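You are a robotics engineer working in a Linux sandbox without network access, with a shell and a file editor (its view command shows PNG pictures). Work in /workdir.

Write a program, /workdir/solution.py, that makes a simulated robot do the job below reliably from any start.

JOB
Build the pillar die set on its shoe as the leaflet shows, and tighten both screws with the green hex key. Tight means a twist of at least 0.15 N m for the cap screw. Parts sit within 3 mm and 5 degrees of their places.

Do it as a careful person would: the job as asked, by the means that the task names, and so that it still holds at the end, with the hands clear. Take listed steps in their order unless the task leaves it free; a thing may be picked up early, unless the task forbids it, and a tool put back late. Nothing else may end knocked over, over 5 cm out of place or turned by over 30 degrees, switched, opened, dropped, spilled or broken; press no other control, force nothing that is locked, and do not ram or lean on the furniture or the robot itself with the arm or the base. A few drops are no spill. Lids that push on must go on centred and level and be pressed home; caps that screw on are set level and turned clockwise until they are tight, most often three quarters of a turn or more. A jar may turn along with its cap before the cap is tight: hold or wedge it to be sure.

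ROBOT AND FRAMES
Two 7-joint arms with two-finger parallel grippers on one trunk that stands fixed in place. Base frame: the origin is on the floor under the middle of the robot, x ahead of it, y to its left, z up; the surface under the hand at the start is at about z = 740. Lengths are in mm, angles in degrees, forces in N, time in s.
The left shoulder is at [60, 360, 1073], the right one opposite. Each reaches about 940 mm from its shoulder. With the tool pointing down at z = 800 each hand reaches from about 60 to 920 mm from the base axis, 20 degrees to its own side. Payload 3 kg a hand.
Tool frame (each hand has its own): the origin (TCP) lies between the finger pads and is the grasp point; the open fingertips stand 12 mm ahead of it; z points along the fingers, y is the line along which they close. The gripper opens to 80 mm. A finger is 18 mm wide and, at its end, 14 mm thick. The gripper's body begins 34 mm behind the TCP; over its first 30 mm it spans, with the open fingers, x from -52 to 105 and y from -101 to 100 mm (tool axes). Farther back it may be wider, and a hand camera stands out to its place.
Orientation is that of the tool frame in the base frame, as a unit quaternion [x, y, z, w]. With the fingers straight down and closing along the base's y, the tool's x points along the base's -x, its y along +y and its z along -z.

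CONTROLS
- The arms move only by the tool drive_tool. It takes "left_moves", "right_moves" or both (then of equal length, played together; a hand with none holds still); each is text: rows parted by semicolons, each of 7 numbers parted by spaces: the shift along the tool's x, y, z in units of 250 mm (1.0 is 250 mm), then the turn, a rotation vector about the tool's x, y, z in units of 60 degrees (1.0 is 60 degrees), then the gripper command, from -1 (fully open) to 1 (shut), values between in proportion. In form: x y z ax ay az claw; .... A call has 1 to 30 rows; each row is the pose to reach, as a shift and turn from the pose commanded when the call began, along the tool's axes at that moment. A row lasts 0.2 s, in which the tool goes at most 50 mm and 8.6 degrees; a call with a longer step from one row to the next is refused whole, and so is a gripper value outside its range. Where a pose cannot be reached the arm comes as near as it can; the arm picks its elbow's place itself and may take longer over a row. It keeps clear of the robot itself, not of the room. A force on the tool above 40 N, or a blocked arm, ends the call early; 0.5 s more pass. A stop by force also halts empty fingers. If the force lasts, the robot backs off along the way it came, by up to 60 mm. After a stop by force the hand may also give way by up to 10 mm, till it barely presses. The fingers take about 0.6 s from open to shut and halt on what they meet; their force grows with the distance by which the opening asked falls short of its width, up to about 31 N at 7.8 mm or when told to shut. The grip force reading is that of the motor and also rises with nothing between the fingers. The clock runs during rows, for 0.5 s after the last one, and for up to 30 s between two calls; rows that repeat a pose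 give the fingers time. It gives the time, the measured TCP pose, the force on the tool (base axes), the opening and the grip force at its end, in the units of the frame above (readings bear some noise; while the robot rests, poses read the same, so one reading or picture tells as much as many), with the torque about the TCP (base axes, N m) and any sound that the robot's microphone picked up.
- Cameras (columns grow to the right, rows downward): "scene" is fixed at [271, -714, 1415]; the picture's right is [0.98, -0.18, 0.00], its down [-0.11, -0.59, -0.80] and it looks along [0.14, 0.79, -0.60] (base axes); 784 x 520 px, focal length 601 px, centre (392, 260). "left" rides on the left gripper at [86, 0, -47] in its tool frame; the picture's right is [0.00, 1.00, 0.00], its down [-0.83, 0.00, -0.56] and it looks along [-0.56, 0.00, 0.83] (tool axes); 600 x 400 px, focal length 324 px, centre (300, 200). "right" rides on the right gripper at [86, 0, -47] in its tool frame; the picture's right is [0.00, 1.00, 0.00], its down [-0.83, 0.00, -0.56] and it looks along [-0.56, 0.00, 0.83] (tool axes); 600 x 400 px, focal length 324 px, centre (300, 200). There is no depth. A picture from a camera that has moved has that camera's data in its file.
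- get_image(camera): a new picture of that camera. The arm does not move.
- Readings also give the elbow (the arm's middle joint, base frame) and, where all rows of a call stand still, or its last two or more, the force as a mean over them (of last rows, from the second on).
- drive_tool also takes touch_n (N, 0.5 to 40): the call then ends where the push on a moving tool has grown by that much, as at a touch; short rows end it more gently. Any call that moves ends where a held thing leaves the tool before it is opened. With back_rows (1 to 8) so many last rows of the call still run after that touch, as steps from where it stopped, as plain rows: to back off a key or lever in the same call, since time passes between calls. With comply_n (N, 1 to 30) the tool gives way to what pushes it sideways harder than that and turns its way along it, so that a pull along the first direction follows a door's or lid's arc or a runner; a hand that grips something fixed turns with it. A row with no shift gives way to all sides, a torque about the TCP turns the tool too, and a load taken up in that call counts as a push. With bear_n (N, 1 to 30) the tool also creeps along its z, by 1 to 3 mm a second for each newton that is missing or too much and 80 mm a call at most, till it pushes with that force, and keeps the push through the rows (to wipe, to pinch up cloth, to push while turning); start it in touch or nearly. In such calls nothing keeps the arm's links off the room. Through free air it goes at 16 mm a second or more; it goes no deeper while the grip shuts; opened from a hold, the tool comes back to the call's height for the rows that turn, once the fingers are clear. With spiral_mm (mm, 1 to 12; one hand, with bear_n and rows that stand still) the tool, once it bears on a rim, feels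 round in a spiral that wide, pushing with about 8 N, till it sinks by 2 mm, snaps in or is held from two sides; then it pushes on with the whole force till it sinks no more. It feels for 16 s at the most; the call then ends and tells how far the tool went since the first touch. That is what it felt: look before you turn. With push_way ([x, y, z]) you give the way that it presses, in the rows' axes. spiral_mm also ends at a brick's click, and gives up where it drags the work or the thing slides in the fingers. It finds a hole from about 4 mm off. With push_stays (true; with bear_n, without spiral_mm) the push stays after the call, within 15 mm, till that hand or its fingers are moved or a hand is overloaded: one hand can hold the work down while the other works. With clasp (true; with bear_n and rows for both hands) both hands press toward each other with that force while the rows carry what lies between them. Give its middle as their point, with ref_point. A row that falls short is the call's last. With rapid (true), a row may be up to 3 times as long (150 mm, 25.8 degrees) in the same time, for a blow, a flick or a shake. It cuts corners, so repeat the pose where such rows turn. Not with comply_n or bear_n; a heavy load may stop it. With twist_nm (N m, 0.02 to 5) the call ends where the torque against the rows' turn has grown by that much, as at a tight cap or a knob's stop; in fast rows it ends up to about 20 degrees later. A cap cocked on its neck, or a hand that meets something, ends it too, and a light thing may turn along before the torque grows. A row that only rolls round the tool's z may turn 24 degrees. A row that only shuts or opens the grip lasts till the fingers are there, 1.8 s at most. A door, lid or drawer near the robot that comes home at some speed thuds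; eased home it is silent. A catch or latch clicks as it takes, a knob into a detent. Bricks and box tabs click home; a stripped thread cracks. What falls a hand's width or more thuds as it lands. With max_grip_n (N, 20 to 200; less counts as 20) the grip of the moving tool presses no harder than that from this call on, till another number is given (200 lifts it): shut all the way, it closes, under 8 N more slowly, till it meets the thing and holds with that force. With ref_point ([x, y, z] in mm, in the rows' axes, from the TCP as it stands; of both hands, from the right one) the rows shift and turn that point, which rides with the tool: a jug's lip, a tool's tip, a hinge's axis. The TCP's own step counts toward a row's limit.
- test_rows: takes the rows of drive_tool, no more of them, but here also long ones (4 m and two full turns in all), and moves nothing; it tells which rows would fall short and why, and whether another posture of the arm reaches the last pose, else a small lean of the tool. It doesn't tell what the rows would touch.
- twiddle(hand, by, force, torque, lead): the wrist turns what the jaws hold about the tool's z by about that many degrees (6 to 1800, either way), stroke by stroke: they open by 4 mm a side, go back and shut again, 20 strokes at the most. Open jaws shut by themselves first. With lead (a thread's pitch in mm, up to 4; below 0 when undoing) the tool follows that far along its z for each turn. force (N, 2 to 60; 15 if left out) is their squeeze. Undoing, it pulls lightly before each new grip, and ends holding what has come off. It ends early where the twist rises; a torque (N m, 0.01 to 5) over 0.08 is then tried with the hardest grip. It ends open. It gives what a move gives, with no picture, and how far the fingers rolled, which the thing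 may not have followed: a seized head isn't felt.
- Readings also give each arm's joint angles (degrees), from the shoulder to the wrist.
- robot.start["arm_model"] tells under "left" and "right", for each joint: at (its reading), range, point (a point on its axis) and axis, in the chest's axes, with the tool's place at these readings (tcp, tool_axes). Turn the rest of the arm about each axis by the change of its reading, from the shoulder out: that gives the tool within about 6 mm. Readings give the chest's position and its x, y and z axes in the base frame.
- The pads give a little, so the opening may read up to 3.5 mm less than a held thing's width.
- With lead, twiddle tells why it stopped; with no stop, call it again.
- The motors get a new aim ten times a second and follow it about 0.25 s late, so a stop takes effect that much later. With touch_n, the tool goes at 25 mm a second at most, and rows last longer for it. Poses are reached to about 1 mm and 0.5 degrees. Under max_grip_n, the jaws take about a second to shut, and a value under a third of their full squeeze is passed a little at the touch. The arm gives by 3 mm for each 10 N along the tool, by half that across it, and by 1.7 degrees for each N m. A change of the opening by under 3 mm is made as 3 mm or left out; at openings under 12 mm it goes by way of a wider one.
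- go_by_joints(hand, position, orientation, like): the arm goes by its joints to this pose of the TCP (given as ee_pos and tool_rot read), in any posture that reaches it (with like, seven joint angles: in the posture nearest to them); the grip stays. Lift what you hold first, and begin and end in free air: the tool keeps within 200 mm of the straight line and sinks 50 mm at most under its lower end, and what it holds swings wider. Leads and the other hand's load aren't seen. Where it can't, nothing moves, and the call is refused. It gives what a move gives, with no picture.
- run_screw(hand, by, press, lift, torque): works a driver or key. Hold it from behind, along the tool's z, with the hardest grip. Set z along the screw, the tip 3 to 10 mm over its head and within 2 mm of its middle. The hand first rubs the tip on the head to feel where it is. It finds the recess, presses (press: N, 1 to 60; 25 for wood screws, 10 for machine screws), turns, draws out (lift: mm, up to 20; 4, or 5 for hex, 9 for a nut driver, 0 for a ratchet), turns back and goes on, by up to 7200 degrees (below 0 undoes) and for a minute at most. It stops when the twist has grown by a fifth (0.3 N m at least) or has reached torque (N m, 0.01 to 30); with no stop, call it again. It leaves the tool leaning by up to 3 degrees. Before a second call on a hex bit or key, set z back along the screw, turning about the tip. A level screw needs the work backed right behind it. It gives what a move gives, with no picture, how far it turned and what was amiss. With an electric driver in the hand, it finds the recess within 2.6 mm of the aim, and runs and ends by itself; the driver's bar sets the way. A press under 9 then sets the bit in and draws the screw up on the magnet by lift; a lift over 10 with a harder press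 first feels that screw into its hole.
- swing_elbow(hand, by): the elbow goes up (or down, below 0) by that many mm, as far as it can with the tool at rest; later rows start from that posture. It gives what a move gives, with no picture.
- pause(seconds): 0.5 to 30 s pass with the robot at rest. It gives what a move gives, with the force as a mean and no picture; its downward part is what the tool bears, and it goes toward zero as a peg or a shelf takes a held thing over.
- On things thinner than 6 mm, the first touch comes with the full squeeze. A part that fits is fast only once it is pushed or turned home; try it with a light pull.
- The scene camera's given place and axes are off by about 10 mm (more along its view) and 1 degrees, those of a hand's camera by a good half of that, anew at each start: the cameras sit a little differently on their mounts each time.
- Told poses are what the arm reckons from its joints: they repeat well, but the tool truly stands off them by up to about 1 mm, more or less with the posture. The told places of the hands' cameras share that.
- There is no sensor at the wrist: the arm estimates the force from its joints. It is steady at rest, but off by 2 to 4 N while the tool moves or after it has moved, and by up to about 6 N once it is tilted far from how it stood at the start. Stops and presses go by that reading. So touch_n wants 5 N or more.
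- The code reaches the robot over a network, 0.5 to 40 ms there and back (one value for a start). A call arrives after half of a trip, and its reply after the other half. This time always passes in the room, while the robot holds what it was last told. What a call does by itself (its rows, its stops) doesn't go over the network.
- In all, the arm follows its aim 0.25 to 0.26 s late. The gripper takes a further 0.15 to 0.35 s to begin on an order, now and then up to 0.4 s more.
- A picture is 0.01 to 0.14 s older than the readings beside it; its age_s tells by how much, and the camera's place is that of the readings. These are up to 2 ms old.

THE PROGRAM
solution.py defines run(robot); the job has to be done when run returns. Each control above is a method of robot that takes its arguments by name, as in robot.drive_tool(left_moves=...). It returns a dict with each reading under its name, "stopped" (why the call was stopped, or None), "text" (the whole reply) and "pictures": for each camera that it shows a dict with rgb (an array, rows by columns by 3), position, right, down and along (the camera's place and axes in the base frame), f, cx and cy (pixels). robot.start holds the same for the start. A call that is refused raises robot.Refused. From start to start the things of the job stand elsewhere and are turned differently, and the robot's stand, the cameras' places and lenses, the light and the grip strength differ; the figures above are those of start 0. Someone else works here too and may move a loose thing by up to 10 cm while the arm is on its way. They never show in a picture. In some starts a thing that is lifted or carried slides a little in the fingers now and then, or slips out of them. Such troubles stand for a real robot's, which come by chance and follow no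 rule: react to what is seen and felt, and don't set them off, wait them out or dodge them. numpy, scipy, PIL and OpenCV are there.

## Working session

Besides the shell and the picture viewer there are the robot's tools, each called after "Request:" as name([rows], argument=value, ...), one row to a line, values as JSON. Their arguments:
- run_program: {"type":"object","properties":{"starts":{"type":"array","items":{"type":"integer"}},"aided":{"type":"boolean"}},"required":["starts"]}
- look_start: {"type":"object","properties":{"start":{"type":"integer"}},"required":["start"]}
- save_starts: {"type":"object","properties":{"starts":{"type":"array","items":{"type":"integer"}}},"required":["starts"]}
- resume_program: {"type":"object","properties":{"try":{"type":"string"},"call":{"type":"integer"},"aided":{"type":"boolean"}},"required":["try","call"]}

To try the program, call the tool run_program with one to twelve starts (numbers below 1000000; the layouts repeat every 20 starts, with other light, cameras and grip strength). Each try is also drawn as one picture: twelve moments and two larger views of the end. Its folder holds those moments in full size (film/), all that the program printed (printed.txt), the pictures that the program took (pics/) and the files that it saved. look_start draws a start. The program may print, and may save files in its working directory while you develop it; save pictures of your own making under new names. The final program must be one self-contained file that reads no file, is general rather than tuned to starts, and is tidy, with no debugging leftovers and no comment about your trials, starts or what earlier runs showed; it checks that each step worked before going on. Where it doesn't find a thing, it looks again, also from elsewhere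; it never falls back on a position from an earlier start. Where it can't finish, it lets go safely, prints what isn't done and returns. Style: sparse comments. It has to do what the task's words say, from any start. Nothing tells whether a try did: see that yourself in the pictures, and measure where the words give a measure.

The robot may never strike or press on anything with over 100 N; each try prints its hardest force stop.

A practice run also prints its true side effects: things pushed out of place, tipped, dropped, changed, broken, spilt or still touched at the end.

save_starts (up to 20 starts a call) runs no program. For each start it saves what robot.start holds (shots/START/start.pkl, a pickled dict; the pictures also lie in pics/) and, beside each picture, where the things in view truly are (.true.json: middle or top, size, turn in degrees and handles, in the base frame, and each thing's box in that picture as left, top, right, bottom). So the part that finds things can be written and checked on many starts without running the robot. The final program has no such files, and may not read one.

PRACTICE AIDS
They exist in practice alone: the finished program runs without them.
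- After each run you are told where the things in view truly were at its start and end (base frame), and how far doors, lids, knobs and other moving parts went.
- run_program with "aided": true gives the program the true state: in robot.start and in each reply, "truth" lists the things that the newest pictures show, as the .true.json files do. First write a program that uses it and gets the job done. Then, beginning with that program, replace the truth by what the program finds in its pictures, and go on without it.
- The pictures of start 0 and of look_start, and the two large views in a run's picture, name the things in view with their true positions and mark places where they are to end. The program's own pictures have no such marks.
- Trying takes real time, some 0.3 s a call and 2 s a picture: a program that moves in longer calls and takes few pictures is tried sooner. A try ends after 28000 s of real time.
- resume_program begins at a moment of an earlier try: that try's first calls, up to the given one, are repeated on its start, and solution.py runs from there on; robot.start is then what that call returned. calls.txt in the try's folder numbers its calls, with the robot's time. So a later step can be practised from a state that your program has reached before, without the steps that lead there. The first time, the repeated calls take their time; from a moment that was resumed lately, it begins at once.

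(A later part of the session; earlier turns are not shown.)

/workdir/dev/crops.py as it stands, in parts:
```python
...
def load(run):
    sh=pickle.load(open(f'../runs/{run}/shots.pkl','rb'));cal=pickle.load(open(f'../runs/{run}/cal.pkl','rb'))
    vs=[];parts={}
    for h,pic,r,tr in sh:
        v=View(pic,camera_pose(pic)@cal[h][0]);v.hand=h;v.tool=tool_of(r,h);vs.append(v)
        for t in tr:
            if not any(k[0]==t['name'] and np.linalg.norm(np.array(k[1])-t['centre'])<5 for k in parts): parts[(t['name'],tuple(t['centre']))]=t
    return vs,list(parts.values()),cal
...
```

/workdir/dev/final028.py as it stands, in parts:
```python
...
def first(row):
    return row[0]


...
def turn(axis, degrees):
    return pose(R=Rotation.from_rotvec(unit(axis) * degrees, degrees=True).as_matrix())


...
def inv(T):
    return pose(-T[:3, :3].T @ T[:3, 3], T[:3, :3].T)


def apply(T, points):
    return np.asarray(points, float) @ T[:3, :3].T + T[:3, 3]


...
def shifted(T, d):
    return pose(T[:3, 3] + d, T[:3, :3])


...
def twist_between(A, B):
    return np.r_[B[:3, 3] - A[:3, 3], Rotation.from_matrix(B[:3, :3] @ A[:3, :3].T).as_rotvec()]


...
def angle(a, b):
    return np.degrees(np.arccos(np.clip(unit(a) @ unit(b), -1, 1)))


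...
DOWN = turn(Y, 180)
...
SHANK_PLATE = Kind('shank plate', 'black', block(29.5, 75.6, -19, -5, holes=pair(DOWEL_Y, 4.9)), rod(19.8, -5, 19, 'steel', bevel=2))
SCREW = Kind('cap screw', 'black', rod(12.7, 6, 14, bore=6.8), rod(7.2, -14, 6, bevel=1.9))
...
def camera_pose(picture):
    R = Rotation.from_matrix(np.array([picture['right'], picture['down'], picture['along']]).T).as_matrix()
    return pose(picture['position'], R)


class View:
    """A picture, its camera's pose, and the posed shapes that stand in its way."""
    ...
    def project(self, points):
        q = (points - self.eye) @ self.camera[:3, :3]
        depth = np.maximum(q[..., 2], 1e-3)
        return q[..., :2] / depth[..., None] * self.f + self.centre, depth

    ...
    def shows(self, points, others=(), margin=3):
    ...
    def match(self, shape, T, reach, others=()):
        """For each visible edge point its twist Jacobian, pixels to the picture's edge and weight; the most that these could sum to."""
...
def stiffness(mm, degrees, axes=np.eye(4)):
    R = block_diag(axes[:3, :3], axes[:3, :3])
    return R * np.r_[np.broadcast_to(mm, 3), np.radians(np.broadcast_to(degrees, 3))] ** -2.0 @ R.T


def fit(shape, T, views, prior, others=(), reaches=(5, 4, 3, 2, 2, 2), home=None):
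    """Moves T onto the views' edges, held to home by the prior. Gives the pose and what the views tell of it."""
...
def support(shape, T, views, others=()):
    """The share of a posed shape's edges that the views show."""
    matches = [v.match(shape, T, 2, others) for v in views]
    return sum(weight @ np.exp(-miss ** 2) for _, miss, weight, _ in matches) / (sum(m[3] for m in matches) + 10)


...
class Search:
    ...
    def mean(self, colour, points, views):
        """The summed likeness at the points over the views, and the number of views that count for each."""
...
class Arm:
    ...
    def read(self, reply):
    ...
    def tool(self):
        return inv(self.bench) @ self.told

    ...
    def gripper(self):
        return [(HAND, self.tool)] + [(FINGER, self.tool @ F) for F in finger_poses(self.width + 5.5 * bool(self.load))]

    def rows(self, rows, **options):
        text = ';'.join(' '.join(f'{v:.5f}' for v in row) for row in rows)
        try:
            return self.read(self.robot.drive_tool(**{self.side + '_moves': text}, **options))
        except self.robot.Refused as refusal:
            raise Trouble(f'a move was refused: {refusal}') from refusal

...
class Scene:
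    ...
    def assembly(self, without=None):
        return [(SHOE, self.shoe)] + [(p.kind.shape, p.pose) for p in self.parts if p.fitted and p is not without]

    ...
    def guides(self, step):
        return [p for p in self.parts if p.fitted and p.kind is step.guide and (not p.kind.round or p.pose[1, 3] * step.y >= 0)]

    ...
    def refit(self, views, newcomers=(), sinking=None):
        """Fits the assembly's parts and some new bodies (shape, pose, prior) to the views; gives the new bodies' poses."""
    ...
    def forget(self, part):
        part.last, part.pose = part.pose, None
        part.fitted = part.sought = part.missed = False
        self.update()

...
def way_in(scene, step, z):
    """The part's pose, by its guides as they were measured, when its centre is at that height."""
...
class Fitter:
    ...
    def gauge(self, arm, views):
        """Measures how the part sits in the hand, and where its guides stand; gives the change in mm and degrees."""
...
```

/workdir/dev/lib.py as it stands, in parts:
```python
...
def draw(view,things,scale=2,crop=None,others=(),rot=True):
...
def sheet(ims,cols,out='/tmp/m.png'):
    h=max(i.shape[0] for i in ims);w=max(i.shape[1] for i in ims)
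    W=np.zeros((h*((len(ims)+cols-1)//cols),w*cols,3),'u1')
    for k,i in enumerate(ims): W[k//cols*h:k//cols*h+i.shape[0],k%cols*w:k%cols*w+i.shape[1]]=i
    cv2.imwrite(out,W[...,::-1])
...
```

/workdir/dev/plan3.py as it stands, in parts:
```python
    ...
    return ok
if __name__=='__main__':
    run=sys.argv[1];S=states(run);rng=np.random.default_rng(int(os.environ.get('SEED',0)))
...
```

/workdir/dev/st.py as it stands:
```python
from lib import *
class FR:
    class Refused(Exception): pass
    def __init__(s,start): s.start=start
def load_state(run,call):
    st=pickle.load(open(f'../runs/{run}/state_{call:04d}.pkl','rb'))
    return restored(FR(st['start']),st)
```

```bash
cd /workdir/runs; grep -h -B1 -A3 'stopped at' 02[3-6]_*/log.txt | grep -E 'stopped at|lowered|spiralled' | cut -c1-420 | head -60; echo; grep -h 'lowered' 02[4-6]_*/log.txt | wc -l;  grep -h 'PLAN cap' 02[4-6]_*/log.txt | cut -c14-170 | head -90
```

```text
1125.5 c357    stopped at 107.6
1158.5 c358    spiralled ['the left tool went since the first touch: [1.3, -1.5, -11.0]', 'chest position: [0.1, 0.0, 1073.1]', 'chest axes: [[1.0, 0.0, 0.0], [0.0, 1.0, 0.0], [0.0, 0.0, 1.0]]', 'stopped in row 2 (left hand): it sank and bears again, or is held from two sides; the commanded pose is now the measured one']
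1158.5 c358 lowered guide bush on the left to 88.0 aim 87.0 F [0.9 2.3 0.6] off [ 2.17 -2.3 ]
1276.1 c394    stopped at 107.0
1299.9 c395    spiralled ['the left tool went since the first touch: [1.1, 0.6, -12.4]', 'chest position: [0.2, 0.0, 1073.1]', 'chest axes: [[1.0, 0.0, -0.0001], [0.0, 1.0, 0.0], [0.0001, 0.0, 1.0]]', 'stopped in row 2 (left hand): it sank and bears again, or is held from two sides; the commanded pose is now the measured one']
1299.9 c395 lowered guide bush on the right to 88.1 aim 87.0 F [0.2 0.4 1.5] off [2.27 0.47]
 987.4 c362    stopped at 99.3
1121.4 c363    spiralled ["left joints allow a turn about the tool's z of: [190.0, -220.0]", 'the left tool went since the first touch: [-1.9, -2.5, -0.7]', 'chest position: [0.0, 0.0, 1072.9]', 'chest axes: [[1.0, 0.0, 0.0], [0.0, 1.0, 0.0], [0.0, 0.0, 1.0]]']
1121.4 c363 lowered guide bush on the left to 87.3 aim 87.0 F [4.71 1.99 6.49] off [-2.05 -2.08]
1246.3 c399    stopped at 116.1
1298.4 c400    spiralled ['the left tool went since the first touch: [-1.0, 1.0, -26.5]', 'chest position: [0.0, 0.0, 1072.9]', 'chest axes: [[1.0, 0.0, 0.0], [0.0, 1.0, 0.0], [0.0, 0.0, 1.0]]', 'stopped in row 2 (left hand): it sank and bears again, or is held from two sides; the commanded pose is now the measured one']
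1298.4 c400 lowered guide bush on the right to 88.0 aim 87.0 F [-0.7 -0.2 -0.5] off [-0.93  1.43]
1639.3 c535    stopped at 120.4
1692.3 c536    spiralled ['the right tool went since the first touch: [-3.0, -2.5, -13.7]', 'chest position: [0.0, 0.0, 1072.9]', 'chest axes: [[1.0, 0.0, 0.0], [0.0, 1.0, 0.0], [0.0, 0.0, 1.0]]', 'stopped in row 2 (right hand): it sank and bears again, or is held from two sides; the commanded pose is now the measured one']
1692.3 c536 lowered cap screw on the left to 106.4 aim 111.0 F [1.7 0.9 3.4] off [-2.95 -1.98]
 426.8 c183    stopped at 41.7
 537.1 c184    spiralled ['chest position: [0.0, 0.0, 1072.9]', 'chest axes: [[1.0, 0.0, 0.0], [0.0, 1.0, 0.0], [0.0, 0.0, 1.0]]', 'stops so far: 1, the hardest at 40 N', 'stopped in row 2 (left hand): the force on the tool passed its limit at 40 N (the readings are from after the stop); the commanded pose is now the measured one']
 537.1 c184 lowered die button to 34.2 aim 35.2 F [-0.3 -0.7  1.2] off [-0.07  1.68]
1188.7 c376    stopped at 108.8
1220.6 c377    spiralled ['chest position: [0.1, 0.0, 1072.9]', 'chest axes: [[1.0, 0.0, 0.0], [0.0, 1.0, 0.0], [0.0, 0.0, 1.0]]', 'stops so far: 1, the hardest at 40 N', 'stopped in row 2 (left hand): it sank and bears again, or is held from two sides; the commanded pose is now the measured one']
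1220.6 c377 lowered guide bush on the left to 88.3 aim 87.0 F [ 0.1 -0.1  1.7] off [2.87 0.09]
1049.3 c367    stopped at 109.9
1084.2 c368    spiralled ['the left tool went since the first touch: [-0.9, 1.7, -20.5]', 'chest position: [0.0, 0.1, 1073.1]', 'chest axes: [[1.0, 0.0, 0.0], [0.0, 1.0, 0.0], [0.0, 0.0, 1.0]]', 'stopped in row 2 (left hand): it sank and bears again, or is held from two sides; the commanded pose is now the measured one']
1084.2 c368 lowered guide bush on the left to 88.0 aim 87.0 F [ 0.7 -1.8  1.5] off [-0.39  1.44]
1142.1 c402    stopped at 107.8
1173.5 c403    spiralled ['the left tool went since the first touch: [-0.7, -0.8, -16.6]', 'chest position: [-0.0, -0.1, 1073.0]', 'chest axes: [[1.0, 0.0, 0.0], [0.0, 1.0, 0.0], [0.0, 0.0, 1.0]]', 'stopped in row 2 (left hand): it sank and bears again, or is held from two sides; the commanded pose is now the measured one']
1173.5 c403 lowered guide bush on the left to 88.5 aim 87.0 F [ 2.8 -1.3  1.6] off [-0.15 -1.83]
 412.1 c206    stopped at 41.0
 444.4 c207    spiralled ['chest position: [0.0, -0.2, 1072.8]', 'chest axes: [[1.0, 0.0, 0.0], [0.0, 1.0, 0.0], [0.0, 0.0, 1.0]]', 'stops so far: 46, the hardest at 92 N', 'stopped in row 2 (right hand): it sank and bears again, or is held from two sides; the commanded pose is now the measured one']
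 444.4 c207 lowered dowel on the left to 30.1 aim 30.5 F [ 0.2 -0.8  1.1] off [-0.69 -1.45]
 536.9 c251    stopped at 43.3
 551.4 c252    spiralled ['chest position: [0.0, -0.2, 1072.8]', 'chest axes: [[1.0, 0.0, 0.0], [0.0, 1.0, 0.0], [0.0, 0.0, 1.0]]', 'stops so far: 52, the hardest at 92 N', 'stopped in row 2 (right hand): it sank and bears again, or is held from two sides; the commanded pose is now the measured one']
 551.4 c252 lowered dowel on the right to 31.5 aim 30.5 F [-0.4 -1.6  1.4] off [-0.31 -0.62]
 453.3 c185    stopped at 42.1
 474.4 c186    spiralled ['the left tool went since the first touch: [-0.1, 0.1, -8.9]', 'chest position: [0.1, -0.0, 1073.0]', 'chest axes: [[1.0, 0.0, -0.0001], [0.0, 1.0, 0.0], [0.0001, 0.0, 1.0]]', 'stopped in row 2 (left hand): it sank and bears again, or is held from two sides; the commanded pose is now the measured one']
 474.4 c186 lowered die button to 33.2 aim 35.0 F [ 0.4 -0.6  0.7] off [-0.32 -0.03]
1044.5 c363    stopped at 112.2
1079.2 c364    spiralled ['the right tool went since the first touch: [-0.5, -1.7, -23.4]', 'chest position: [0.2, 0.3, 1072.9]', 'chest axes: [[1.0, 0.0, 0.0], [0.0, 1.0, -0.0001], [0.0, 0.0001, 1.0]]', 'stopped in row 2 (right hand): it sank and bears again, or is held from two sides; the commanded pose is now the measured one']
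1079.2 c364 lowered guide bush on the left to 87.6 aim 87.0 F [1.6  1.01 3.5 ] off [-0.37 -1.88]
 515.6 c190    stopped at 42.3
 627.2 c191    spiralled ['chest position: [0.2, -0.1, 1072.9]', 'chest axes: [[1.0, 0.0001, 0.0], [-0.0001, 1.0, 0.0], [0.0, 0.0, 1.0]]', 'stops so far: 1, the hardest at 40 N', 'stopped in row 2 (right hand): the force on the tool passed its limit at 40 N (the readings are from after the stop); the commanded pose is now the measured one']
 627.2 c191 lowered die button to 34.5 aim 38.0 F [-0.6 -0.1 -1. ] off [-1.26  0.58]
3380.7 c845    stopped at 83.4
3511.4 c846    spiralled ['the right tool went since the first touch: [0.7, 0.4, -2.9]', 'chest position: [-0.1, -0.0, 1072.9]', 'chest axes: [[1.0, 0.0, 0.0002], [0.0, 1.0, -0.0001], [-0.0002, 0.0001, 1.0]]', 'stops so far: 1, the hardest at 40 N']
3511.4 c846 lowered hex key to 63.1 aim 66.3 F [-2.09  1.2   9.1 ] off [ 0.27 -0.22]
 452.6 c179    stopped at 42.4
 572.6 c180    spiralled ['chest position: [0.2, -0.0, 1073.0]', 'chest axes: [[1.0, 0.0, 0.0], [0.0, 1.0, 0.0], [0.0, 0.0, 1.0]]', 'stops so far: 1, the hardest at 40 N', 'stopped in row 2 (right hand): the force on the tool passed its limit at 40 N (the readings are from after the stop); the commanded pose is now the measured one']
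 572.6 c180 lowered die button to 32.8 aim 35.0 F [2.  2.4 0.8] off [-0.85 -0.05]
 241.3 c106    stopped at 42.8
 272.7 c107    spiralled ['the right tool went since the first touch: [-0.8, -1.1, -0.2]', 'chest position: [0.0, 0.1, 1072.9]', 'chest axes: [[1.0, 0.0, 0.0], [0.0, 1.0, 0.0], [0.0, 0.0, 1.0]]', 'stopped in row 2 (right hand): it sank and bears again, or is held from two sides; the commanded pose is now the measured one']
 272.7 c107 lowered dowel on the left to 30.8 aim 30.5 F [-0.   1.5 -0.2] off [-0.72 -1.15]

530
LAN cap screw on the left [ -61.15 -140.36    5.48] 82.0 SET DOWN 12.4 r g3.7 w 7 pick 3.8  -2/  35 o21 place 8.6  -2/ -60 [ -85 -196    5] t82
LAN cap screw on the left [ -83.81 -197.09    5.49] 82.0 fit  8.0 r g3.2 w13 pick 5.3  46/ -60 o27 place 2.8 -36/-134 [-25  27 111] t0
LAN cap screw on the right [  -0.88 -119.43    5.46] 82.0 SET DOWN 19.4 r g6.8 w 9 pick 9.0 -26/ 170 o17 place 10.5 -26/  38 [ -71 -164    5] t82
LAN cap screw on the right [ -78.57 -165.11    5.48] 82.0 fit  8.0 r g3.2 w13 pick 5.3  46/ -51 o27 place 2.7 -36/ 121 [-24 -27 111] t0
LAN cap screw on the left [  28.75 -271.3     5.48] 82.0 fit  8.5 r g3.2 w13 pick 5.4  46/ 104 o27 place 3.1 -36/-120 [-26  28 111] t0
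LAN cap screw on the right [ -69.15 -141.93    5.47] 82.0 SET DOWN 13.1 r g2.4 w13 pick 3.1 -14/  94 o27 place 10.0  -2/ -60 [ -73 -163    7] t94
LAN cap screw on the right [ -70.88 -164.97    5.48] 82.0 fit  8.1 r g3.2 w13 pick 5.4  46/ -61 o27 place 2.7 -36/ 135 [-25 -25 111] t0
LAN cap screw on the left [-139.2  -232.5    -6.52] 82.0 SET DOWN 14.8 l g5.2 w29 pick 5.6   0/-180 o43 place 9.1  -0/ -52 [ -88 -232    5] t82
LAN cap screw on the left [ -87.19 -232.8     5.48] 82.0 fit  8.5 l g3.2 w13 pick 5.6  46/-148 o27 place 2.9 -36/-136 [-25  25 111] t0
LAN cap screw on the right [137.34  90.02  -6.5 ] 82.0 SET DOWN 15.0 l g5.9 w29 pick 6.3   0/  -0 o43 place 8.7   0/ 171 [ 17 198   5] t82
LAN cap screw on the right [ 17.23 197.17   5.48] 82.0 fit  8.6 l g3.2 w13 pick 5.4  46/  89 o27 place 3.2 -36/ 134 [-26 -29 111] t0
LAN cap screw on the left [ -57.85 -278.64    5.49] 82.0 fit 10.6 r g4.3 w13 pick 6.7 -34/ 166 o27 place 3.9  48/  90 [-24  26 111] t0
LAN cap screw on the right [ -16.02 -199.91    5.48] 82.0 SET DOWN 11.8 r g2.4 w13 pick 2.6  -2/  94 o27 place 9.2  -2/-150 [ -16 -200    5] t82
LAN cap screw on the right [ -21.25 -203.04    5.48] 82.0 fit  8.7 l g3.2 w13 pick 5.5  46/-151 o27 place 3.1 -36/ 121 [-24 -28 111] t0
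LAN cap screw on the left [-153.97 -227.75   -6.5 ] 82.0 fit 11.0 r g4.4 w13 pick 7.8  46/ 113 o21 place 3.2 -36/-119 [-24  26 111] t0
LAN cap screw on the right [ -59.85 -145.98    5.48] 82.0 SET DOWN 13.1 r g2.4 w13 pick 2.9 -14/  86 o27 place 10.2  -8/ -60 [ -88 -190    6] t88
LAN cap screw on the right [ -86.19 -193.02    5.48] 82.0 fit  8.1 r g3.2 w13 pick 5.3  46/ -59 o27 place 2.8 -36/ 121 [-24 -27 111] t0
LAN cap screw on the left [  37.26 -322.36   -6.52] 82.0 fit  8.0 r g3.2 w13 pick 5.1  46/ -56 o27 place 2.9 -36/-135 [-25  27 111] t0
LAN cap screw on the right [ -18.22 -136.88    5.48] 82.0 fit  9.5 r g4.3 w13 pick 5.7  34/ -44 o27 place 3.8 -48/ 120 [-25 -27 111] t0
LAN cap screw on the left [-90.81 -91.72   5.48] 82.0 fit 10.4 r g3.2 w13 pick 5.5  46/ -96 o27 place 5.0 -36/ -59 [-25  28 111] t0
LAN cap screw on the right [-151.47 -301.16   -6.51] 82.0 fit 11.4 r g3.2 w13 pick 8.1  40/ -53 o18 place 3.3 -42/ 135 [-25 -26 111] t0
LAN cap screw on the right [-151.23 -301.21   -6.52] 82.0 SET DOWN 15.7 r g5.4 w 7 pick 7.1  -2/ -52 o15 place 8.6  -2/ -60 [ -88 -248    5] t82
LAN cap screw on the right [ -88.04 -247.75    5.48] 82.0 fit  7.9 r g3.4 w13 pick 6.5  58/ -59 o27 place 1.4 -24/ 105 [-25 -26 108] t0
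LAN cap screw on the left [ -73.66 -198.17    5.47] 82.0 fit  9.3 r g3.2 w13 pick 6.1  46/  -2 o27 place 3.2 -36/-120 [-24  27 111] t0
LAN cap screw on the right [  37.2  -181.      5.48] 82.0 SET DOWN 12.3 r g2.4 w13 pick 3.1  -2/ -95 o27 place 9.3  -2/ 120 [  -4 -248    5] t82
LAN cap screw on the right [  -6.03 -244.03    5.49] 82.0 fit  8.8 r g3.2 w13 pick 5.2  40/ 119 o27 place 3.5 -42/ 135 [-24 -26 111] t0
LAN cap screw on the left [-101.62  -17.54    5.48] 82.0 fit  8.6 l g3.2 w13 pick 5.8  46/-164 o27 place 2.8 -36/-120 [-24  28 111] t0
LAN cap screw on the right [  20.93 -116.44    5.47] 82.0 SET DOWN 16.9 r g6.1 w15 pick 7.8 -12/-180 o29 place 9.1 -12/  84 [ -53 -166    5] t82
LAN cap screw on the right [ -53.01 -163.86    5.47] 82.0 fit  8.2 r g3.2 w13 pick 4.7  40/ -58 o27 place 3.5 -42/ 120 [-24 -26 111] t0
LAN cap screw on the left [  24.36 -152.75    5.47] 82.0 fit 12.8 l g4.6 w13 pick 11.0  52/-147 o27 place 1.8 -30/-105 [-24  27 108] t0
LAN cap screw on the right [  76.8  -298.79   -0.68] 116.0 SET DOWN 17.1 r g4.5 w13 pick 7.9  50/ -72 o21 place 9.1  16/-150 [  10 -214    5] t82
LAN cap screw on the right [   6.8  -214.5     5.47] 82.0 fit  8.4 l g3.2 w13 pick 5.1  40/-152 o27 place 3.3 -42/ 135 [-24 -27 111] t0
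LAN cap screw on the left [ 122.54 -114.93    5.48] 82.0 SET DOWN 14.9 r g4.0 w13 pick 5.7   4/  95 o21 place 9.2   4/-150 [ -18 -201    5] t82
LAN cap screw on the left [ -21.86 -202.76    5.48] 82.0 fit  8.5 l g3.2 w13 pick 5.6  46/-151 o27 place 2.9 -36/-120 [-24  27 111] t0
LAN cap screw on the right [110.89 110.85   5.46] 82.0 SET DOWN 14.0 r g4.9 w29 pick 5.1   0/ 130 o43 place 8.9   0/ 142 [ 17 233   5] t82
LAN cap screw on the right [ 17.84 231.82   5.48] 82.0 fit  8.4 l g3.2 w13 pick 5.0  46/  59 o27 place 3.3 -36/ 120 [-23 -26 111] t0
LAN cap screw on the left [ -20.11 -301.36   -6.52] 82.0 SET DOWN 15.8 r g7.3 w 9 pick 7.3   0/  90 o23 place 8.5  -0/  98 [ -55 -248    5] t82
LAN cap screw on the left [ -52.31 -249.54    5.05] 77.0 fit  7.1 l g2.0 w13 pick 2.7  17/-166 o27 place 4.5 -60/-120 [-24  27 108] t0
LAN cap screw on the right [  17.28 -203.78    5.49] 82.0 SET DOWN 13.4 r g2.8 w13 pick 4.3  -8/ -60 o27 place 9.1  -8/ 120 [   0 -233    5] t82
LAN cap screw on the right [  -0.66 -232.18    5.48] 82.0 fit  8.6 r g3.2 w13 pick 5.0  40/ 115 o27 place 3.6 -42/ 136 [-24 -27 111] t0
LAN cap screw on the left [  73.2  -137.75    5.5 ] 82.0 SET DOWN 11.7 r g2.4 w13 pick 2.7  10/ 173 o27 place 9.0  10/-150 [ -18 -201    5] t82
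LAN cap screw on the left [ -20.3  -202.29    5.5 ] 82.0 fit  8.1 l g3.2 w13 pick 5.5  46/-151 o27 place 2.6 -36/-135 [-25  27 111] t0
LAN cap screw on the right [139.74  58.96  -1.01] 115.0 SET DOWN 15.2 l g3.4 w13 pick 3.8   1/  14 o27 place 11.4 -26/  60 [ 17 233   6] t88
LAN cap screw on the right [ 19.07 235.57   5.47] 82.0 fit  8.7 l g3.2 w13 pick 5.3  46/  57 o27 place 3.3 -36/ 135 [-25 -27 111] t0
LAN cap screw on the left [  52.3  -134.05    5.48] 82.0 SET DOWN 13.8 r g4.8 w30 pick 4.9   0/ 150 o44 place 9.0   0/ 102 [ -10 -222    5] t82
LAN cap screw on the left [  -9.57 -222.23    5.47] 82.0 fit  8.5 l g3.2 w13 pick 5.2  40/ 180 o27 place 3.2 -42/-135 [-25  27 111] t0
LAN cap screw on the right [ -71.8  -122.71    5.48] 82.0 SET DOWN 16.8 r g6.1 w15 pick 7.4  26/ -80 o29 place 9.4  26/  62 [ -66 -195    5] t82
LAN cap screw on the right [ -65.85 -193.43    5.47] 82.0 fit  8.3 r g3.2 w13 pick 5.6  46/ -89 o27 place 2.7 -36/ 135 [-25 -27 111] t0
LAN cap screw on the left [ -14.98 -160.68    5.5 ] 82.0 SET DOWN 11.4 r g2.4 w13 pick 2.5  -2/  90 o27 place 8.8  -2/-150 [ -50 -166    5] t82
LAN cap screw on the left [ -53.21 -168.53    5.48] 82.0 fit  8.6 l g3.2 w13 pick 5.2  40/-150 o27 place 3.4 -42/-135 [-24  26 111] t0
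LAN cap screw on the right [ 136.95 -173.07   -0.92] 113.0 SET DOWN 19.8 r g6.2 w15 pick 7.5   0/  20 o23 place 12.3   0/-155 [ -30 -220   11] t113
LAN cap screw on the right [ 140.04 -178.06   -6.53] 82.0 SET DOWN 21.0 r g5.6 w29 pick 10.3  26/   0 o37 place 10.7  26/ 138 [  -2 -246    5] t82
LAN cap screw on the right [   1.79 -245.99    5.48] 82.0 fit  9.2 r g3.2 w13 pick 6.0  46/-133 o27 place 3.2 -36/ 120 [-24 -28 111] t0
LAN cap screw on the left [ -33.52 -252.04    5.47] 82.0 SET DOWN 13.7 r g3.7 w 7 pick 5.0  -2/  62 o21 place 8.7  -2/-150 [ -24 -241    5] t82
LAN cap screw on the left [ -24.35 -240.54    5.46] 82.0 fit  8.3 l g3.2 w13 pick 5.6  46/-149 o27 place 2.7 -36/-135 [-25  27 111] t0
LAN cap screw on the right [ -60.62 -305.29   -6.52] 82.0 SET DOWN 14.6 r g6.0 w30 pick 6.2   0/  80 o44 place 8.4   0/  -6 [ -61 -248    5] t82
LAN cap screw on the right [ -60.09 -249.      5.47] 82.0 fit  8.1 r g3.2 w13 pick 5.3  46/  63 o27 place 2.8 -36/ 135 [-26 -26 111] t0
LAN cap screw on the left [-103.33 -231.3     5.47] 82.0 fit  9.1 l g3.2 w13 pick 6.1  46/-114 o27 place 3.0 -36/-120 [-24  27 111] t0
LAN cap screw on the left [-103.33 -231.3     5.47] 82.0 fit 12.1 l g3.2 w13 pick 9.1  46/-114 o27 place 2.9 -36/-120 [-24  27 111] t0
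LAN cap screw on the left [-103.33 -231.3     5.47] 82.0 SET DOWN 11.9 l g2.4 w13 pick 2.9  -2/-114 o27 place 8.9  -2/ -90 [ -88 -196    5] t82
LAN cap screw on the left [ -87.55 -202.13    5.47] 82.0 fit  8.3 l g3.2 w13 pick 5.4  46/ -89 o27 place 2.9 -36/-120 [-24  27 111] t0
LAN cap screw on the right [  38.49 -131.5     5.49] 82.0 SET DOWN 15.9 r g6.1 w28 pick 6.5   8/  96 o42 place 9.3   8/ 120 [ -18 -201    5] t82
LAN cap screw on the right [ -16.97 -201.41    5.47] 82.0 fit  8.6 l g3.2 w13 pick 5.2  40/-150 o27 place 3.4 -42/ 120 [-24 -27 111] t0
LAN cap screw on the left [   1.42 -271.7     5.48] 82.0 SET DOWN 13.6 r g4.5 w14 pick 4.7   0/ -20 o28 place 9.0  -0/  81 [ -77 -248    5] t82
LAN cap screw on the left [ -76.56 -250.33    5.48] 82.0 fit  8.6 r g3.2 w13 pick 5.8  52/ -96 o27 place 2.8 -30/-135 [-25  28 111] t0
LAN cap screw on the right [  43.85 -182.63    5.48] 82.0 fit 13.0 r g4.3 w13 pick 9.2  34/  89 o27 place 3.8 -48/ 120 [-24 -26 111] t0
LAN cap screw on the left [-110.75  -46.78    5.47] 82.0 fit  8.8 l g3.4 w13 pick 7.2  58/ 177 o27 place 1.5 -24/-120 [-25  28 108] t0
LAN cap screw on the right [ -41.79 -174.28    5.48] 82.0 fit  8.4 l g3.2 w13 pick 5.1  40/-123 o27 place 3.3 -42/ 135 [-25 -26 111] t0
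LAN cap screw on the left [ -61.17 -140.61    5.49] 82.0 SET DOWN 12.3 r g3.7 w 7 pick 3.8  -2/  36 o21 place 8.5  -2/ -60 [ -49 -189    5] t82
LAN cap screw on the left [ -50.13 -184.29    5.47] 82.0 fit  8.1 r g3.2 w13 pick 4.8  40/ -59 o27 place 3.2 -42/-135 [-24  27 111] t0
LAN cap screw on the right [  -0.8  -119.47    5.5 ] 82.0 SET DOWN 19.5 r g6.8 w 9 pick 9.0 -26/ 170 o17 place 10.5 -26/  38 [ -71 -164    5] t82
LAN cap screw on the right [ -75.11 -162.94    5.47] 82.0 fit  8.1 r g3.2 w13 pick 4.9  40/ -48 o27 place 3.2 -42/ 120 [-24 -27 111] t0
LAN cap screw on the left [  28.67 -271.24    5.49] 82.0 fit  8.4 r g3.2 w13 pick 5.4  46/ 104 o27 place 3.1 -36/-120 [-25  28 111] t0
LAN cap screw on the right [ -69.17 -142.      5.48] 82.0 SET DOWN 13.5 r g3.2 w13 pick 4.7  -2/  94 o27 place 8.9  -2/ -60 [ -73 -163    5] t82
LAN cap screw on the right [ -70.96 -166.31    5.48] 82.0 fit  8.1 r g3.2 w13 pick 5.4  46/ -60 o27 place 2.7 -36/ 135 [-24 -26 111] t0
LAN cap screw on the left [ -15.02 -160.68    5.47] 82.0 SET DOWN 11.4 r g2.4 w13 pick 2.6  -2/  90 o27 place 8.9  -2/-150 [ -50 -166    5] t82
LAN cap screw on the left [ -53.28 -168.37    5.46] 82.0 fit  8.7 l g3.2 w13 pick 5.2  40/-151 o27 place 3.5 -42/-120 [-25  27 111] t0
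LAN cap screw on the right [ 137.04 -173.27   -1.19] 112.0 SET DOWN 19.3 r g6.1 w15 pick 7.6   0/  20 o23 place 11.7   0/-155 [  -1 -240   11] t112
LAN cap screw on the right [   1.47 -236.4     5.47] 82.0 fit  8.8 r g3.2 w13 pick 5.3  40/-116 o27 place 3.5 -42/ 135 [-25 -27 111] t0
LAN cap screw on the left [-157.99 -234.96   -6.53] 82.0 fit  9.6 r g3.2 w13 pick 6.2  40/ 116 o21 place 3.4 -42/-136 [-24  28 111] t0
LAN cap screw on the right [137.33  90.08  -6.51] 82.0 SET DOWN 15.1 l g5.9 w29 pick 6.1   0/   0 o43 place 9.0   0/ 170 [ 17 233   5] t82
LAN cap screw on the right [ 17.85 232.55   5.47] 82.0 fit  8.5 l g3.2 w13 pick 5.4  46/  89 o27 place 3.1 -36/ 134 [-25 -25 111] t0
LAN cap screw on the left [-153.88 -227.67   -6.03] 79.0 fit 10.3 l g2.0 w13 pick 6.4 -25/ -68 o18 place 3.9  54/  59 [-25  27 108] t0
LAN cap screw on the right [ -59.89 -145.73    5.48] 82.0 SET DOWN 12.7 r g2.4 w13 pick 2.8 -14/  86 o27 place 9.9  -8/ -60 [ -88 -190    6] t88
LAN cap screw on the right [ -85.11 -193.21    5.47] 82.0 fit  8.1 r g3.2 w13 pick 5.4  46/ -60 o27 place 2.8 -36/ 120 [-25 -27 111] t0
LAN cap screw on the left [  37.55 -322.26   -6.51] 82.0 fit  9.5 r g3.2 w13 pick 6.3  46/ -55 o27 place 3.3 -36/-120 [-24  27 111] t0
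LAN cap screw on the right [ -18.15 -136.94    5.47] 82.0 fit  9.5 r g4.3 w13 pick 5.7  34/ -44 o27 place 3.8 -48/ 120 [-24 -27 111] t0
LAN cap screw on the left [-103.33 -230.96    5.47] 82.0 fit  8.4 l g3.2 w13 pick 5.1  40/-114 o27 place 3.2 -42/-134 [-25  27 111] t0
LAN cap screw on the right [  38.44 -131.29    5.47] 82.0 SET DOWN 15.5 r g6.1 w28 pick 6.5   8/  96 o42 place 8.9   8/ 120 [ -18 -166    5] t82
LAN cap screw on the right [ -16.18 -166.72    5.47] 82.0 fit  8.4 l g3.2 w13 pick 5.2  40/-152 o27 place 3.2 -42/ 135 [-25 -28 111] t0
```

```bash
cd /workdir/dev; export OMP_NUM_THREADS=1; cat > r189.py <<'E'
from st import *
from PIL import Image
def setup():
    job=load_state('029_start189',562); return job,job.scene,job.cell
def put(job,name,width):
    side=name.split('_')[1]; arm=[a for a in job.cell.arms if a.side==side][0]
    pic=json.load(open(f'../runs/028_start189/pics/{name}.json')); pic['rgb']=np.array(Image.open(f'../runs/028_start189/pics/{name}.png').convert('RGB'))
    arm.told=camera_pose(pic)@inv(arm.told_lens); arm.width=width
    return arm,pic
def mk(job,name,width,screens=()):
    arm,pic=put(job,name,width)
    v=View(pic,arm.tool@arm.lens,arm.gripper()[1:]+list(screens)); v.arm=arm; v.told=arm.told; v.index=int(name.split('_')[0]); return v
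if __name__=='__main__':
    import lib; lib.VERBOSE=True
    job,sc,cell=setup(); step=job.steps[-1]; part=[p for p in sc.parts if p.kind is SCREW and not p.fitted][0]; sc.forget(part)
    L,R=cell.arms
    put(job,'718_left',10); L.load=part
    # nominal in-hand: part upright at entry+20
    T=way_in(sc,step,step.entry+20); part.in_hand=inv(L.tool)@T
    print('tool',L.tool[:3,3],angle(L.tool[:3,2],-Z),'in hand',part.in_hand[:3,3])
    ims=[]
    for a,b in (('718_left','721_right'),('724_left','726_right'),('732_left','734_right')):
        own=mk(job,a,10); side=mk(job,b,27,L.gripper())
        print(a,'part at',(L.tool@part.in_hand)[:3,3],(L.tool@part.in_hand)[:2,2]*57)
        print(job.fitter.gauge(L,[own,side]))
        T=L.tool@part.in_hand
        print('   ->',T[:3,3],T[:2,2]*57,'tip',apply(T,SCREW.bottom*Z),'hole',way_in(sc,step,120)[:3,3],'shown',side.shows(apply(T,SCREW.skin),sc.assembly()).mean())
        for v,r,s in ((own,90,3),(side,45,6)):
            ims.append(draw(v,[(SCREW.shape,T),(SHANK_PLATE.shape,sc.guides(step)[0].pose)],s,(v.project(T[:3,3]-12*Z)[0],r),sc.assembly()))
    sheet(ims[::2]+ims[1::2],3)
E
python3 r189.py
```

```text
left t 0.0 at [514.2 439.1 295.8] F [0. 0. 0.] w 80.2 q [-11. -13.   1. 137.   0.  56. -10.] 
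right t 0.0 at [589.6  13.9 274.9] F [0. 0. 0.] w 80.2 q [31. 20.  5. 99. -2. 62. 36.] 
tool [-19.88 -35.62 153.37] 42.345510278690455 in hand [ 1.46 -2.97 16.76]
718_left part at [-24.99 -26.3  140.  ] [ 0. -0.]
   in hand 0.24 [-1.93 -0.83 -0.19  0.49 -2.88 -0.39]
   adjust cams [(718, array([ 1.66, -0.52,  0.46,  0.07, -0.34, -0.14])), (721, array([ 1.66,  2.05, -0.64,  0.04, -0.11,  0.05]))]
   refit [('pillar', 0.3, 1.0), ('pillar', 0.3, 1.2), (' plate', 0.5, 1.4), ('bridge', 1.5, 0.3), ('e bush', 0.7, 0.6), (' plate', 1.2, 0.7), (' plate', 0.7, 0.5)]
   gauged [0.51, 0.43] [-0.31  1.74 -1.7   0.2  -2.34 -0.17] [-0.01, -0.77] [115, 300]
(2.4497248636839775, 2.356198960276309)
   -> [-25.58 -28.17 141.47] [ 1.46 -1.83] tip [-25.94 -27.72 127.48] hole [-25.28 -27.42 120.  ] shown 0.15
724_left part at [-17.82 -35.29 130.11] [-13.43  12.77]
   in hand 0.6 [-0.71  0.96  0.79 -0.03 -1.03  0.02]
   adjust cams [(724, array([ 0.85,  0.47,  0.46,  0.03, -0.36, -0.14])), (726, array([ 1.69,  1.83, -0.8 ,  0.06, -0.12,  0.05]))]
   refit [(' plate', 0.9, 0.1), ('bridge', 1.2, 0.3), ('e bush', 0.3, 1.1), ('e bush', 0.8, 0.5), (' screw', 0.9, 0.6)]
   gauged [0.51, 0.54] [-0.35 -0.34  0.7   0.17 -0.8  -0.14] [-0.01, -0.77] [114, 299]
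(0.8523804065799335, 0.8258302532006881)
   -> [-17.99 -34.65 129.58] [-13.05  12.09] tip [-14.78 -37.61 116.27] hole [-25.48 -27.93 120.  ] shown 0.2
732_left part at [-16.52 -36.31 129.18] [-12.34  12.87]
   in hand 0.58 [-0.29  1.28  0.01 -0.13 -0.19  0.1 ]
   adjust cams [(732, array([ 0.96,  0.38,  0.38,  0.03, -0.32, -0.17])), (734, array([ 1.45,  1.85, -0.86,  0.05, -0.15,  0.05]))]
   refit [('pillar', 0.2, 0.9), ('e bush', 0.1, 0.8), (' screw', 0.8, 0.6)]
   gauged [0.5, 0.5] [-0.06 -0.04  0.05 -0.01  0.38  0.  ] [-0.01, -0.78] [115, 298]
(0.08855627953162984, 0.3828981480364875)
   -> [-16.55 -36.23 129.16] [-12.59  13.13] tip [-13.45 -39.46 115.89] hole [-25.52 -28.12 120.  ] shown 0.2
```

View /tmp/m.png

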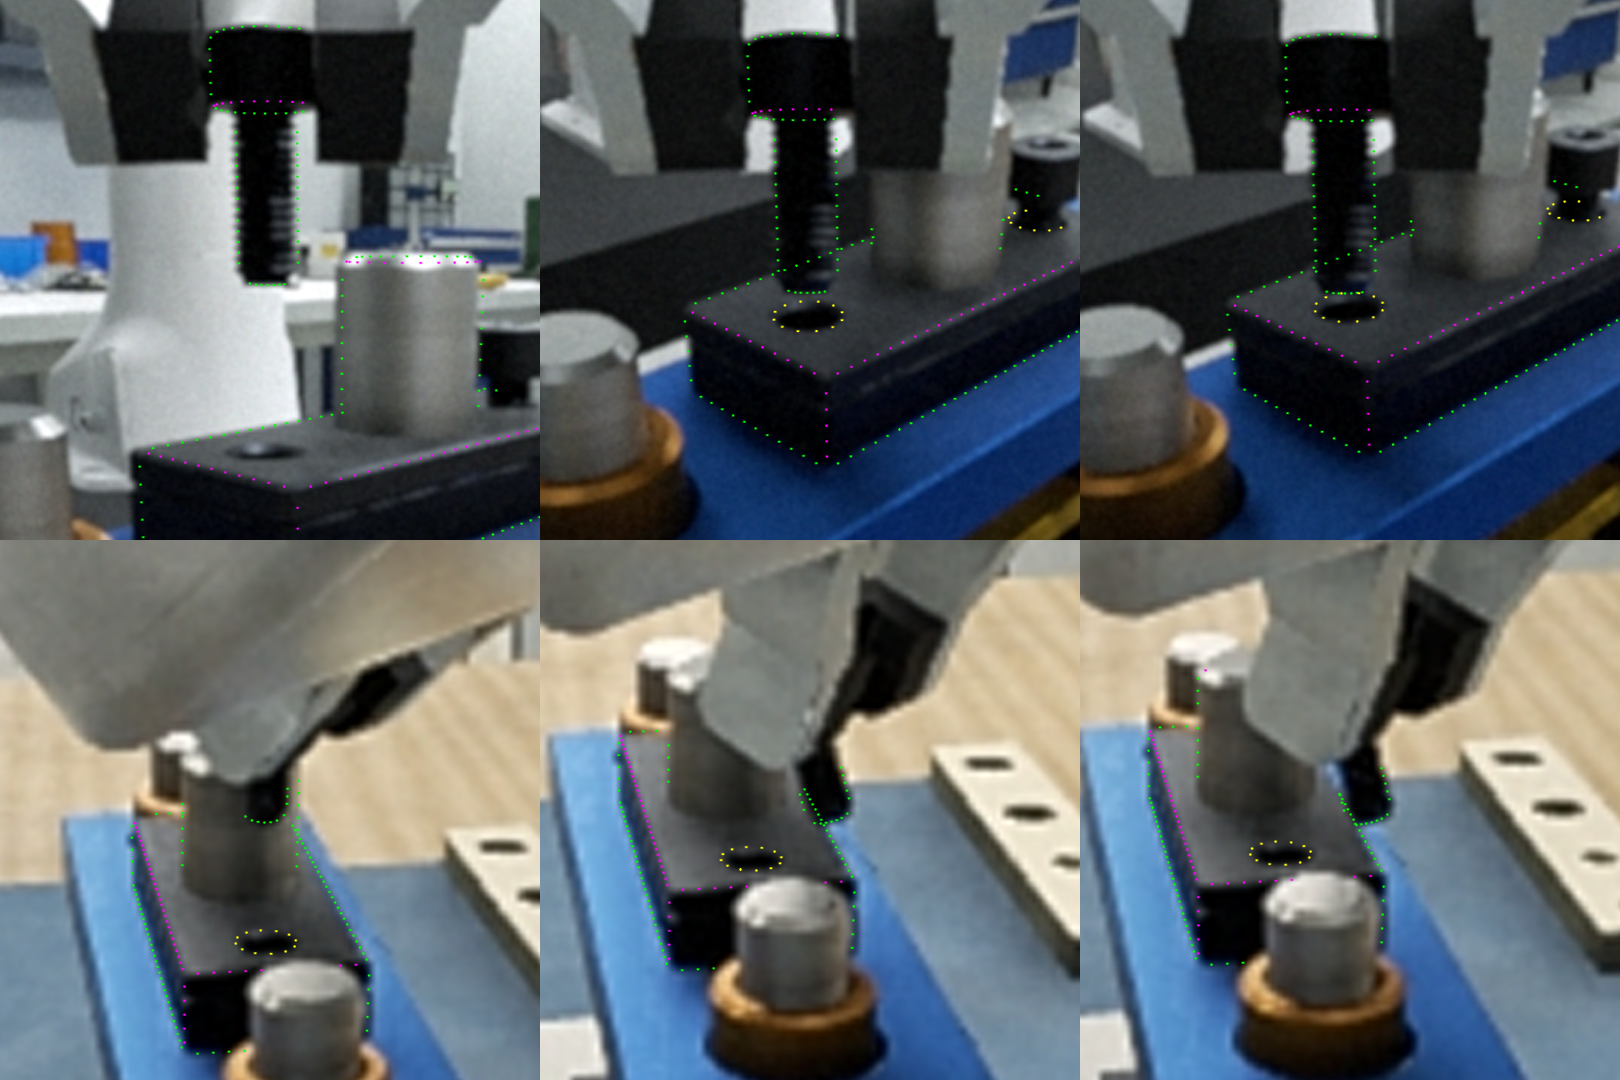

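```bash
cd /workdir/dev; export OMP_NUM_THREADS=1; cat > r189b.py <<'E'
from r189 import *
job,sc,cell=setup(); step=job.steps[-1]; part=[p for p in sc.parts if p.kind is SCREW and not p.fitted][0]; sc.forget(part)
L,R=cell.arms
put(job,'718_left',10); L.load=part
own=mk(job,'718_left',10); side=mk(job,'721_right',27,L.gripper())
T=way_in(sc,step,step.entry+20); h=inv(L.tool)@T; h[1,3]=0
around=sc.assembly(); shape=SCREW.shape; prior=stiffness([2, 0.8, 2], [1, 3, 1], L.tool)
for pre in (0,1):
    if pre: sc.refit([own,side])
    views=[own,side];rows=[]
    for x,z,roll in itertools.product((-5, 0, 5), (-5, 0, 5, 10), (-24, -10, 0, 10, 24)):
        T=L.tool@shifted(turn(Y,roll),[x,0,z])@h
        T=fit(shape,T,views,prior,around,(8,6,4,3,2))[0]
        rows.append((support(shape,T,views,around),(x,z,roll),[round(support(shape,T,[v],around),2) for v in views],[round(v.match(shape,T,2,around)[3]) for v in views],twist_between(h,inv(L.tool)@T)*[1,1,1,57.3,57.3,57.3],apply(T,SCREW.bottom*Z)))
    for r in sorted(rows,key=first,reverse=True)[:12]+[r for r in rows if r[1]==(0,0,0)]: print(round(r[0],2),*r[1:])
    print()
E
python3 r189b.py; cd ../runs; python3 - <<'E'
import glob,re,numpy as np
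n=0;big=[]
for f in sorted(glob.glob('02[3-9]_*/log.txt')):
    L=open(f).read().splitlines(); plan=''
    for i,l in enumerate(L):
        if ' PLAN ' in l: plan=l[12:50].strip()+(' SET' if 'SET DOWN' in l else '')
        if '   in hand' in l: first=l
        if '   gauged' in l:
            n+=1
            m=re.findall(r'\[([^\]]*)\]',l); tw=np.array(m[1].split(),float)
            if abs(tw[4])>7 or np.linalg.norm(tw[:3])>4.5:
                nxt=[x[12:120] for x in L[i+1:i+40] if 'lowered' in x or 'TROUBLE' in x][:1]
                big.append((f[:12],plan,first.split('in hand')[1].split()[0],m[0],tw[[0,2,4]].round(),m[2],nxt[0][:60] if nxt else ''))
print(n,len(big))
for b in big: print(*b)
E
grep -h 'slipped out' 02[3-9]_*/log.txt | cut -c13- | sed 's/^[0-9]* //' | sort | uniq -c
```

```text
0.63 (0, 5, -24) [0.63, 0.0] [59, 0] [ -9.07   0.5    3.84  -0.31 -21.42   0.2 ] [-37.68 -18.61 130.24]
0.61 (-5, 0, -10) [0.61, 0.0] [61, 0] [-9.06  0.54  3.5   0.26 -9.17 -0.2 ] [-35.39 -20.73 129.7 ]
0.56 (-5, 5, -24) [0.56, 0.0] [62, 0] [-12.09   0.61   5.32  -0.33 -16.69   0.25] [-39.27 -17.18 130.8 ]
0.51 (5, -5, -10) [0.46, 0.45] [62, 10] [ 0.04 -0.29 -1.69 -0.04 -6.49  0.03] [-27.19 -27.9  127.31]
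0.51 (5, 0, -10) [0.47, 0.39] [62, 10] [  0.61  -0.36  -2.35  -0.19 -11.93   0.14] [-27.49 -27.57 127.63]
0.5 (-5, 10, -24) [0.5, 0.0] [62, 0] [-10.4    0.65   8.51  -0.52 -21.82   0.33] [-40.81 -15.77 127.72]
0.49 (-5, 0, 0) [0.53, 0.08] [59, 9] [-2.07  0.26 -0.2   0.04 -1.5  -0.03] [-28.52 -27.32 127.55]
0.49 (0, 0, 0) [0.5, 0.2] [60, 9] [-1.48  0.21 -0.61  0.09 -1.55 -0.07] [-27.98 -27.77 127.46]
0.48 (0, -5, 0) [0.46, 0.32] [60, 9] [-1.08  0.08 -0.89  0.15 -1.71 -0.13] [-27.56 -27.98 127.4 ]
0.48 (5, -5, 0) [0.42, 0.45] [60, 10] [-0.47  0.2  -1.28  0.08 -2.29 -0.06] [-27.25 -28.49 127.28]
0.46 (0, 0, -10) [0.5, 0.09] [60, 9] [-1.56  0.18 -0.59  0.05 -4.68 -0.04] [-28.55 -27.17 127.53]
0.45 (-5, 5, 0) [0.49, 0.0] [57, 6] [-3.74  0.21  0.9   0.06 -1.07 -0.06] [-29.8  -25.95 127.86]
0.49 (0, 0, 0) [0.5, 0.2] [60, 9] [-1.48  0.21 -0.61  0.09 -1.55 -0.07] [-27.98 -27.77 127.46]

0.63 (-5, 0, -10) [0.63, 0.0] [60, 0] [-8.53 -0.5   2.89  0.07 -9.04 -0.06] [-34.1  -20.63 129.78]
0.63 (0, 5, -24) [0.63, 0.0] [60, 0] [ -8.48  -0.47   3.22  -0.1  -21.36   0.07] [-36.34 -18.5  130.3 ]
0.61 (-5, 5, -24) [0.61, 0.0] [60, 0] [-10.84  -0.34   4.67  -0.07 -22.78   0.04] [-38.57 -16.42 130.94]
0.56 (0, 0, 0) [0.54, 0.36] [64, 10] [-0.59 -0.63 -1.44  0.13 -1.12 -0.11] [-26.44 -28.11 127.47]
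0.55 (-5, 0, 0) [0.55, 0.26] [59, 9] [-1.02 -0.59 -1.14  0.15 -1.05 -0.13] [-26.81 -27.77 127.54]
0.55 (5, -5, 0) [0.5, 0.45] [65, 10] [-0.04 -0.66 -1.84  0.06 -1.67 -0.05] [-26.05 -28.48 127.4 ]
0.53 (0, -5, 0) [0.49, 0.42] [64, 10] [-0.38 -0.75 -1.61  0.07 -1.34 -0.06] [-26.21 -28.19 127.45]
0.52 (0, 0, -24) [0.52, 0.0] [60, 0] [ -8.09  -0.5    2.68  -0.02 -16.99  -0.  ] [-35.13 -19.64 130.08]
0.52 (0, 0, -10) [0.51, 0.27] [65, 9] [-0.55 -0.66 -1.52  0.08 -4.21 -0.09] [-26.9  -27.62 127.53]
0.52 (0, 0, 10) [0.46, 0.46] [58, 10] [-0.8  -0.56 -1.2   0.3   4.33 -0.26] [-25.73 -28.84 127.46]
0.51 (-5, 0, 10) [0.45, 0.43] [57, 10] [-1.18 -0.56 -0.9   0.33  5.62 -0.29] [-25.84 -28.71 127.53]
0.5 (0, -5, 10) [0.44, 0.46] [58, 11] [-0.52 -0.56 -1.39  0.26  4.57 -0.23] [-25.46 -29.12 127.43]
0.56 (0, 0, 0) [0.54, 0.36] [64, 10] [-0.59 -0.63 -1.44  0.13 -1.12 -0.11] [-26.44 -28.11 127.47]

681 29
024_start122 PLAN cap screw on the right [  -0.88 - SET 0.44 0.5 [ -5.   3. -25.] 0.01 
024_start128 PLAN punch [ -88.29 -131.08    7.58] 8 SET 0.72 0.75 [ 4. -4.  0.] 0.01 
024_start129 PLAN cap screw on the right [ -16.02 - SET 0.46 0.55 [ 5. -4.  5.] -0.01 
024_start130 PLAN cap screw on the left [-153.97 -2 0.51 0.62 [ -8.   4. -11.] -0.01 lowered cap screw on the left to 120.4 aim 111.0 F [1.8 0.5 
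024_start130 PLAN cap screw on the left [-153.97 -2 0.61 0.61 [ 4. -2.  2.] -0.01 lowered cap screw on the left to 120.4 aim 111.0 F [1.8 0.5 
024_start130 PLAN cap screw on the right [ -59.85 - SET 0.54 0.57 [ 4. -3.  2.] -0.01 
024_start133 PLAN cap screw on the left [ -73.66 -1 0.53 0.59, 0.0 [-6.  3.  1.] 0.0, 0.8 lowered cap screw on the left to 121.2 aim 111.0 F [ 1.1  0.
024_start133 PLAN cap screw on the left [ -73.66 -1 0.52 0.53, 0.3 [ 6. -3. -1.] 0.0, 0.8 lowered cap screw on the left to 110.9 aim 111.0 F [ 1.3 -0.
024_start133 PLAN cap screw on the right [  37.2  - SET 0.53 0.58 [ 4. -3.  3.] 0.0 
024_start139 PLAN cap screw on the right [  76.8  - SET 0.6 0.62 [ 4. -3.  3.] 0.0 
025_start140 PLAN cap screw on the left [ 122.54 -1 SET 0.51 0.6 [ 4. -4.  5.] 0.0 
025_start141 PLAN past key 15.7 r g4.7 w15 pick 4.9 0.53 0.54 [ 4. -4.  1.] -0.01 lowered hex key to 66.4 aim 66 F [1.  2.1 1.5] off [ 0.38 -0
025_start143 PLAN cap screw on the right [139.74  5 SET 0.53 0.57 [ 4. -2.  2.] 0.0 
025_start145 PLAN hex key [ 430.25 -157.56   -4.  ] SET 0.62 0.62 [ 5. -3.  1.] 0.0 
025_start146 PLAN cap screw on the right [ 140.04 - SET 0.22 0.58 [-4.  1. 32.] 0.01 
025_start147 LAN dowel on the left [102.11 143.23 0.49 0.62, 0.54 [-0. 14.  1.] -0.02, 0.61 owered dowel on the left to 30.4 aim 30.5 F [-0.1  -1.21  2.
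025_start147 PLAN cap screw on the left [ -33.52 -2 SET 0.31 0.31 [-2.  5. 25.] 0.0 
025_start147 PLAN cap screw on the right [ -60.09 - 0.23 0.49, 0.51 [ -4.  -0. -10.] -0.0, 0.91 lowered cap screw on the right to 110.7 aim 111.0 F [ 2.1 -0
025_start154 PLAN cap screw on the left [-103.33 -2 SET 0.47 0.57 [ 6. -4.  4.] -0.0 
025_start157 PLAN cap screw on the left [   1.42 -2 SET 0.39 0.54 [-5. 10. 26.] -0.0 
025_start158 PLAN cap screw on the right [ -41.79 - 0.54 0.63, 0.0 [-6.  3. -8.] 0.0, -0.78 lowered cap screw on the right to 121.1 aim 111.0 F [ 1.  -3
025_start158 PLAN cap screw on the right [ -41.79 - 0.56 0.56, 0.4 [ 5. -2.  5.] 0.0, -0.79 lowered cap screw on the right to 110.9 aim 111.0 F [ 0.2 -0
026_start162 PLAN cap screw on the left [ -61.17 -1 SET 0.36 0.48 [ -1.  -7. -11.] 0.01 
026_start162 PLAN cap screw on the right [  -0.8  - SET 0.32 0.48 [ -6.   4. -25.] 0.01 
026_start166 PLAN cap screw on the left [ -15.02 -1 SET 0.49 0.57 [ 3. -3.  4.] -0.01 
026_start170 PLAN cap screw on the right [ -59.89 - SET 0.53 0.58 [ 5. -2.  2.] 0.0 
026_start174 PLAN guide bush on the right [-146.88 SET 0.28 0.68 [ 2.  5. 20.] 0.0 
029_start189 LAN dowel on the right [102.31 177.06 0.47 0.49, 0.64 [-1.  6.  0.] -0.0, -0.71 lowered dowel on the right to 31.5 aim 30.5 F [1.  0.2 0.5] 
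029_start189 PLAN cap screw on the right [ -16.31 - SET 0.48 0.53 [ 4. -4.  3.] 0.01 
      1 TROUBLE the cap screw slipped out
      1 TROUBLE the die button slipped out
      1 TROUBLE the guide bush slipped out
      2 TROUBLE the hex key slipped out
      2 TROUBLE the punch slipped out
      1 TROUBLE the shank plate slipped out
      1 TROUBLE the spring slipped out
      1 TROUBLE the stripper bridge slipped out
```

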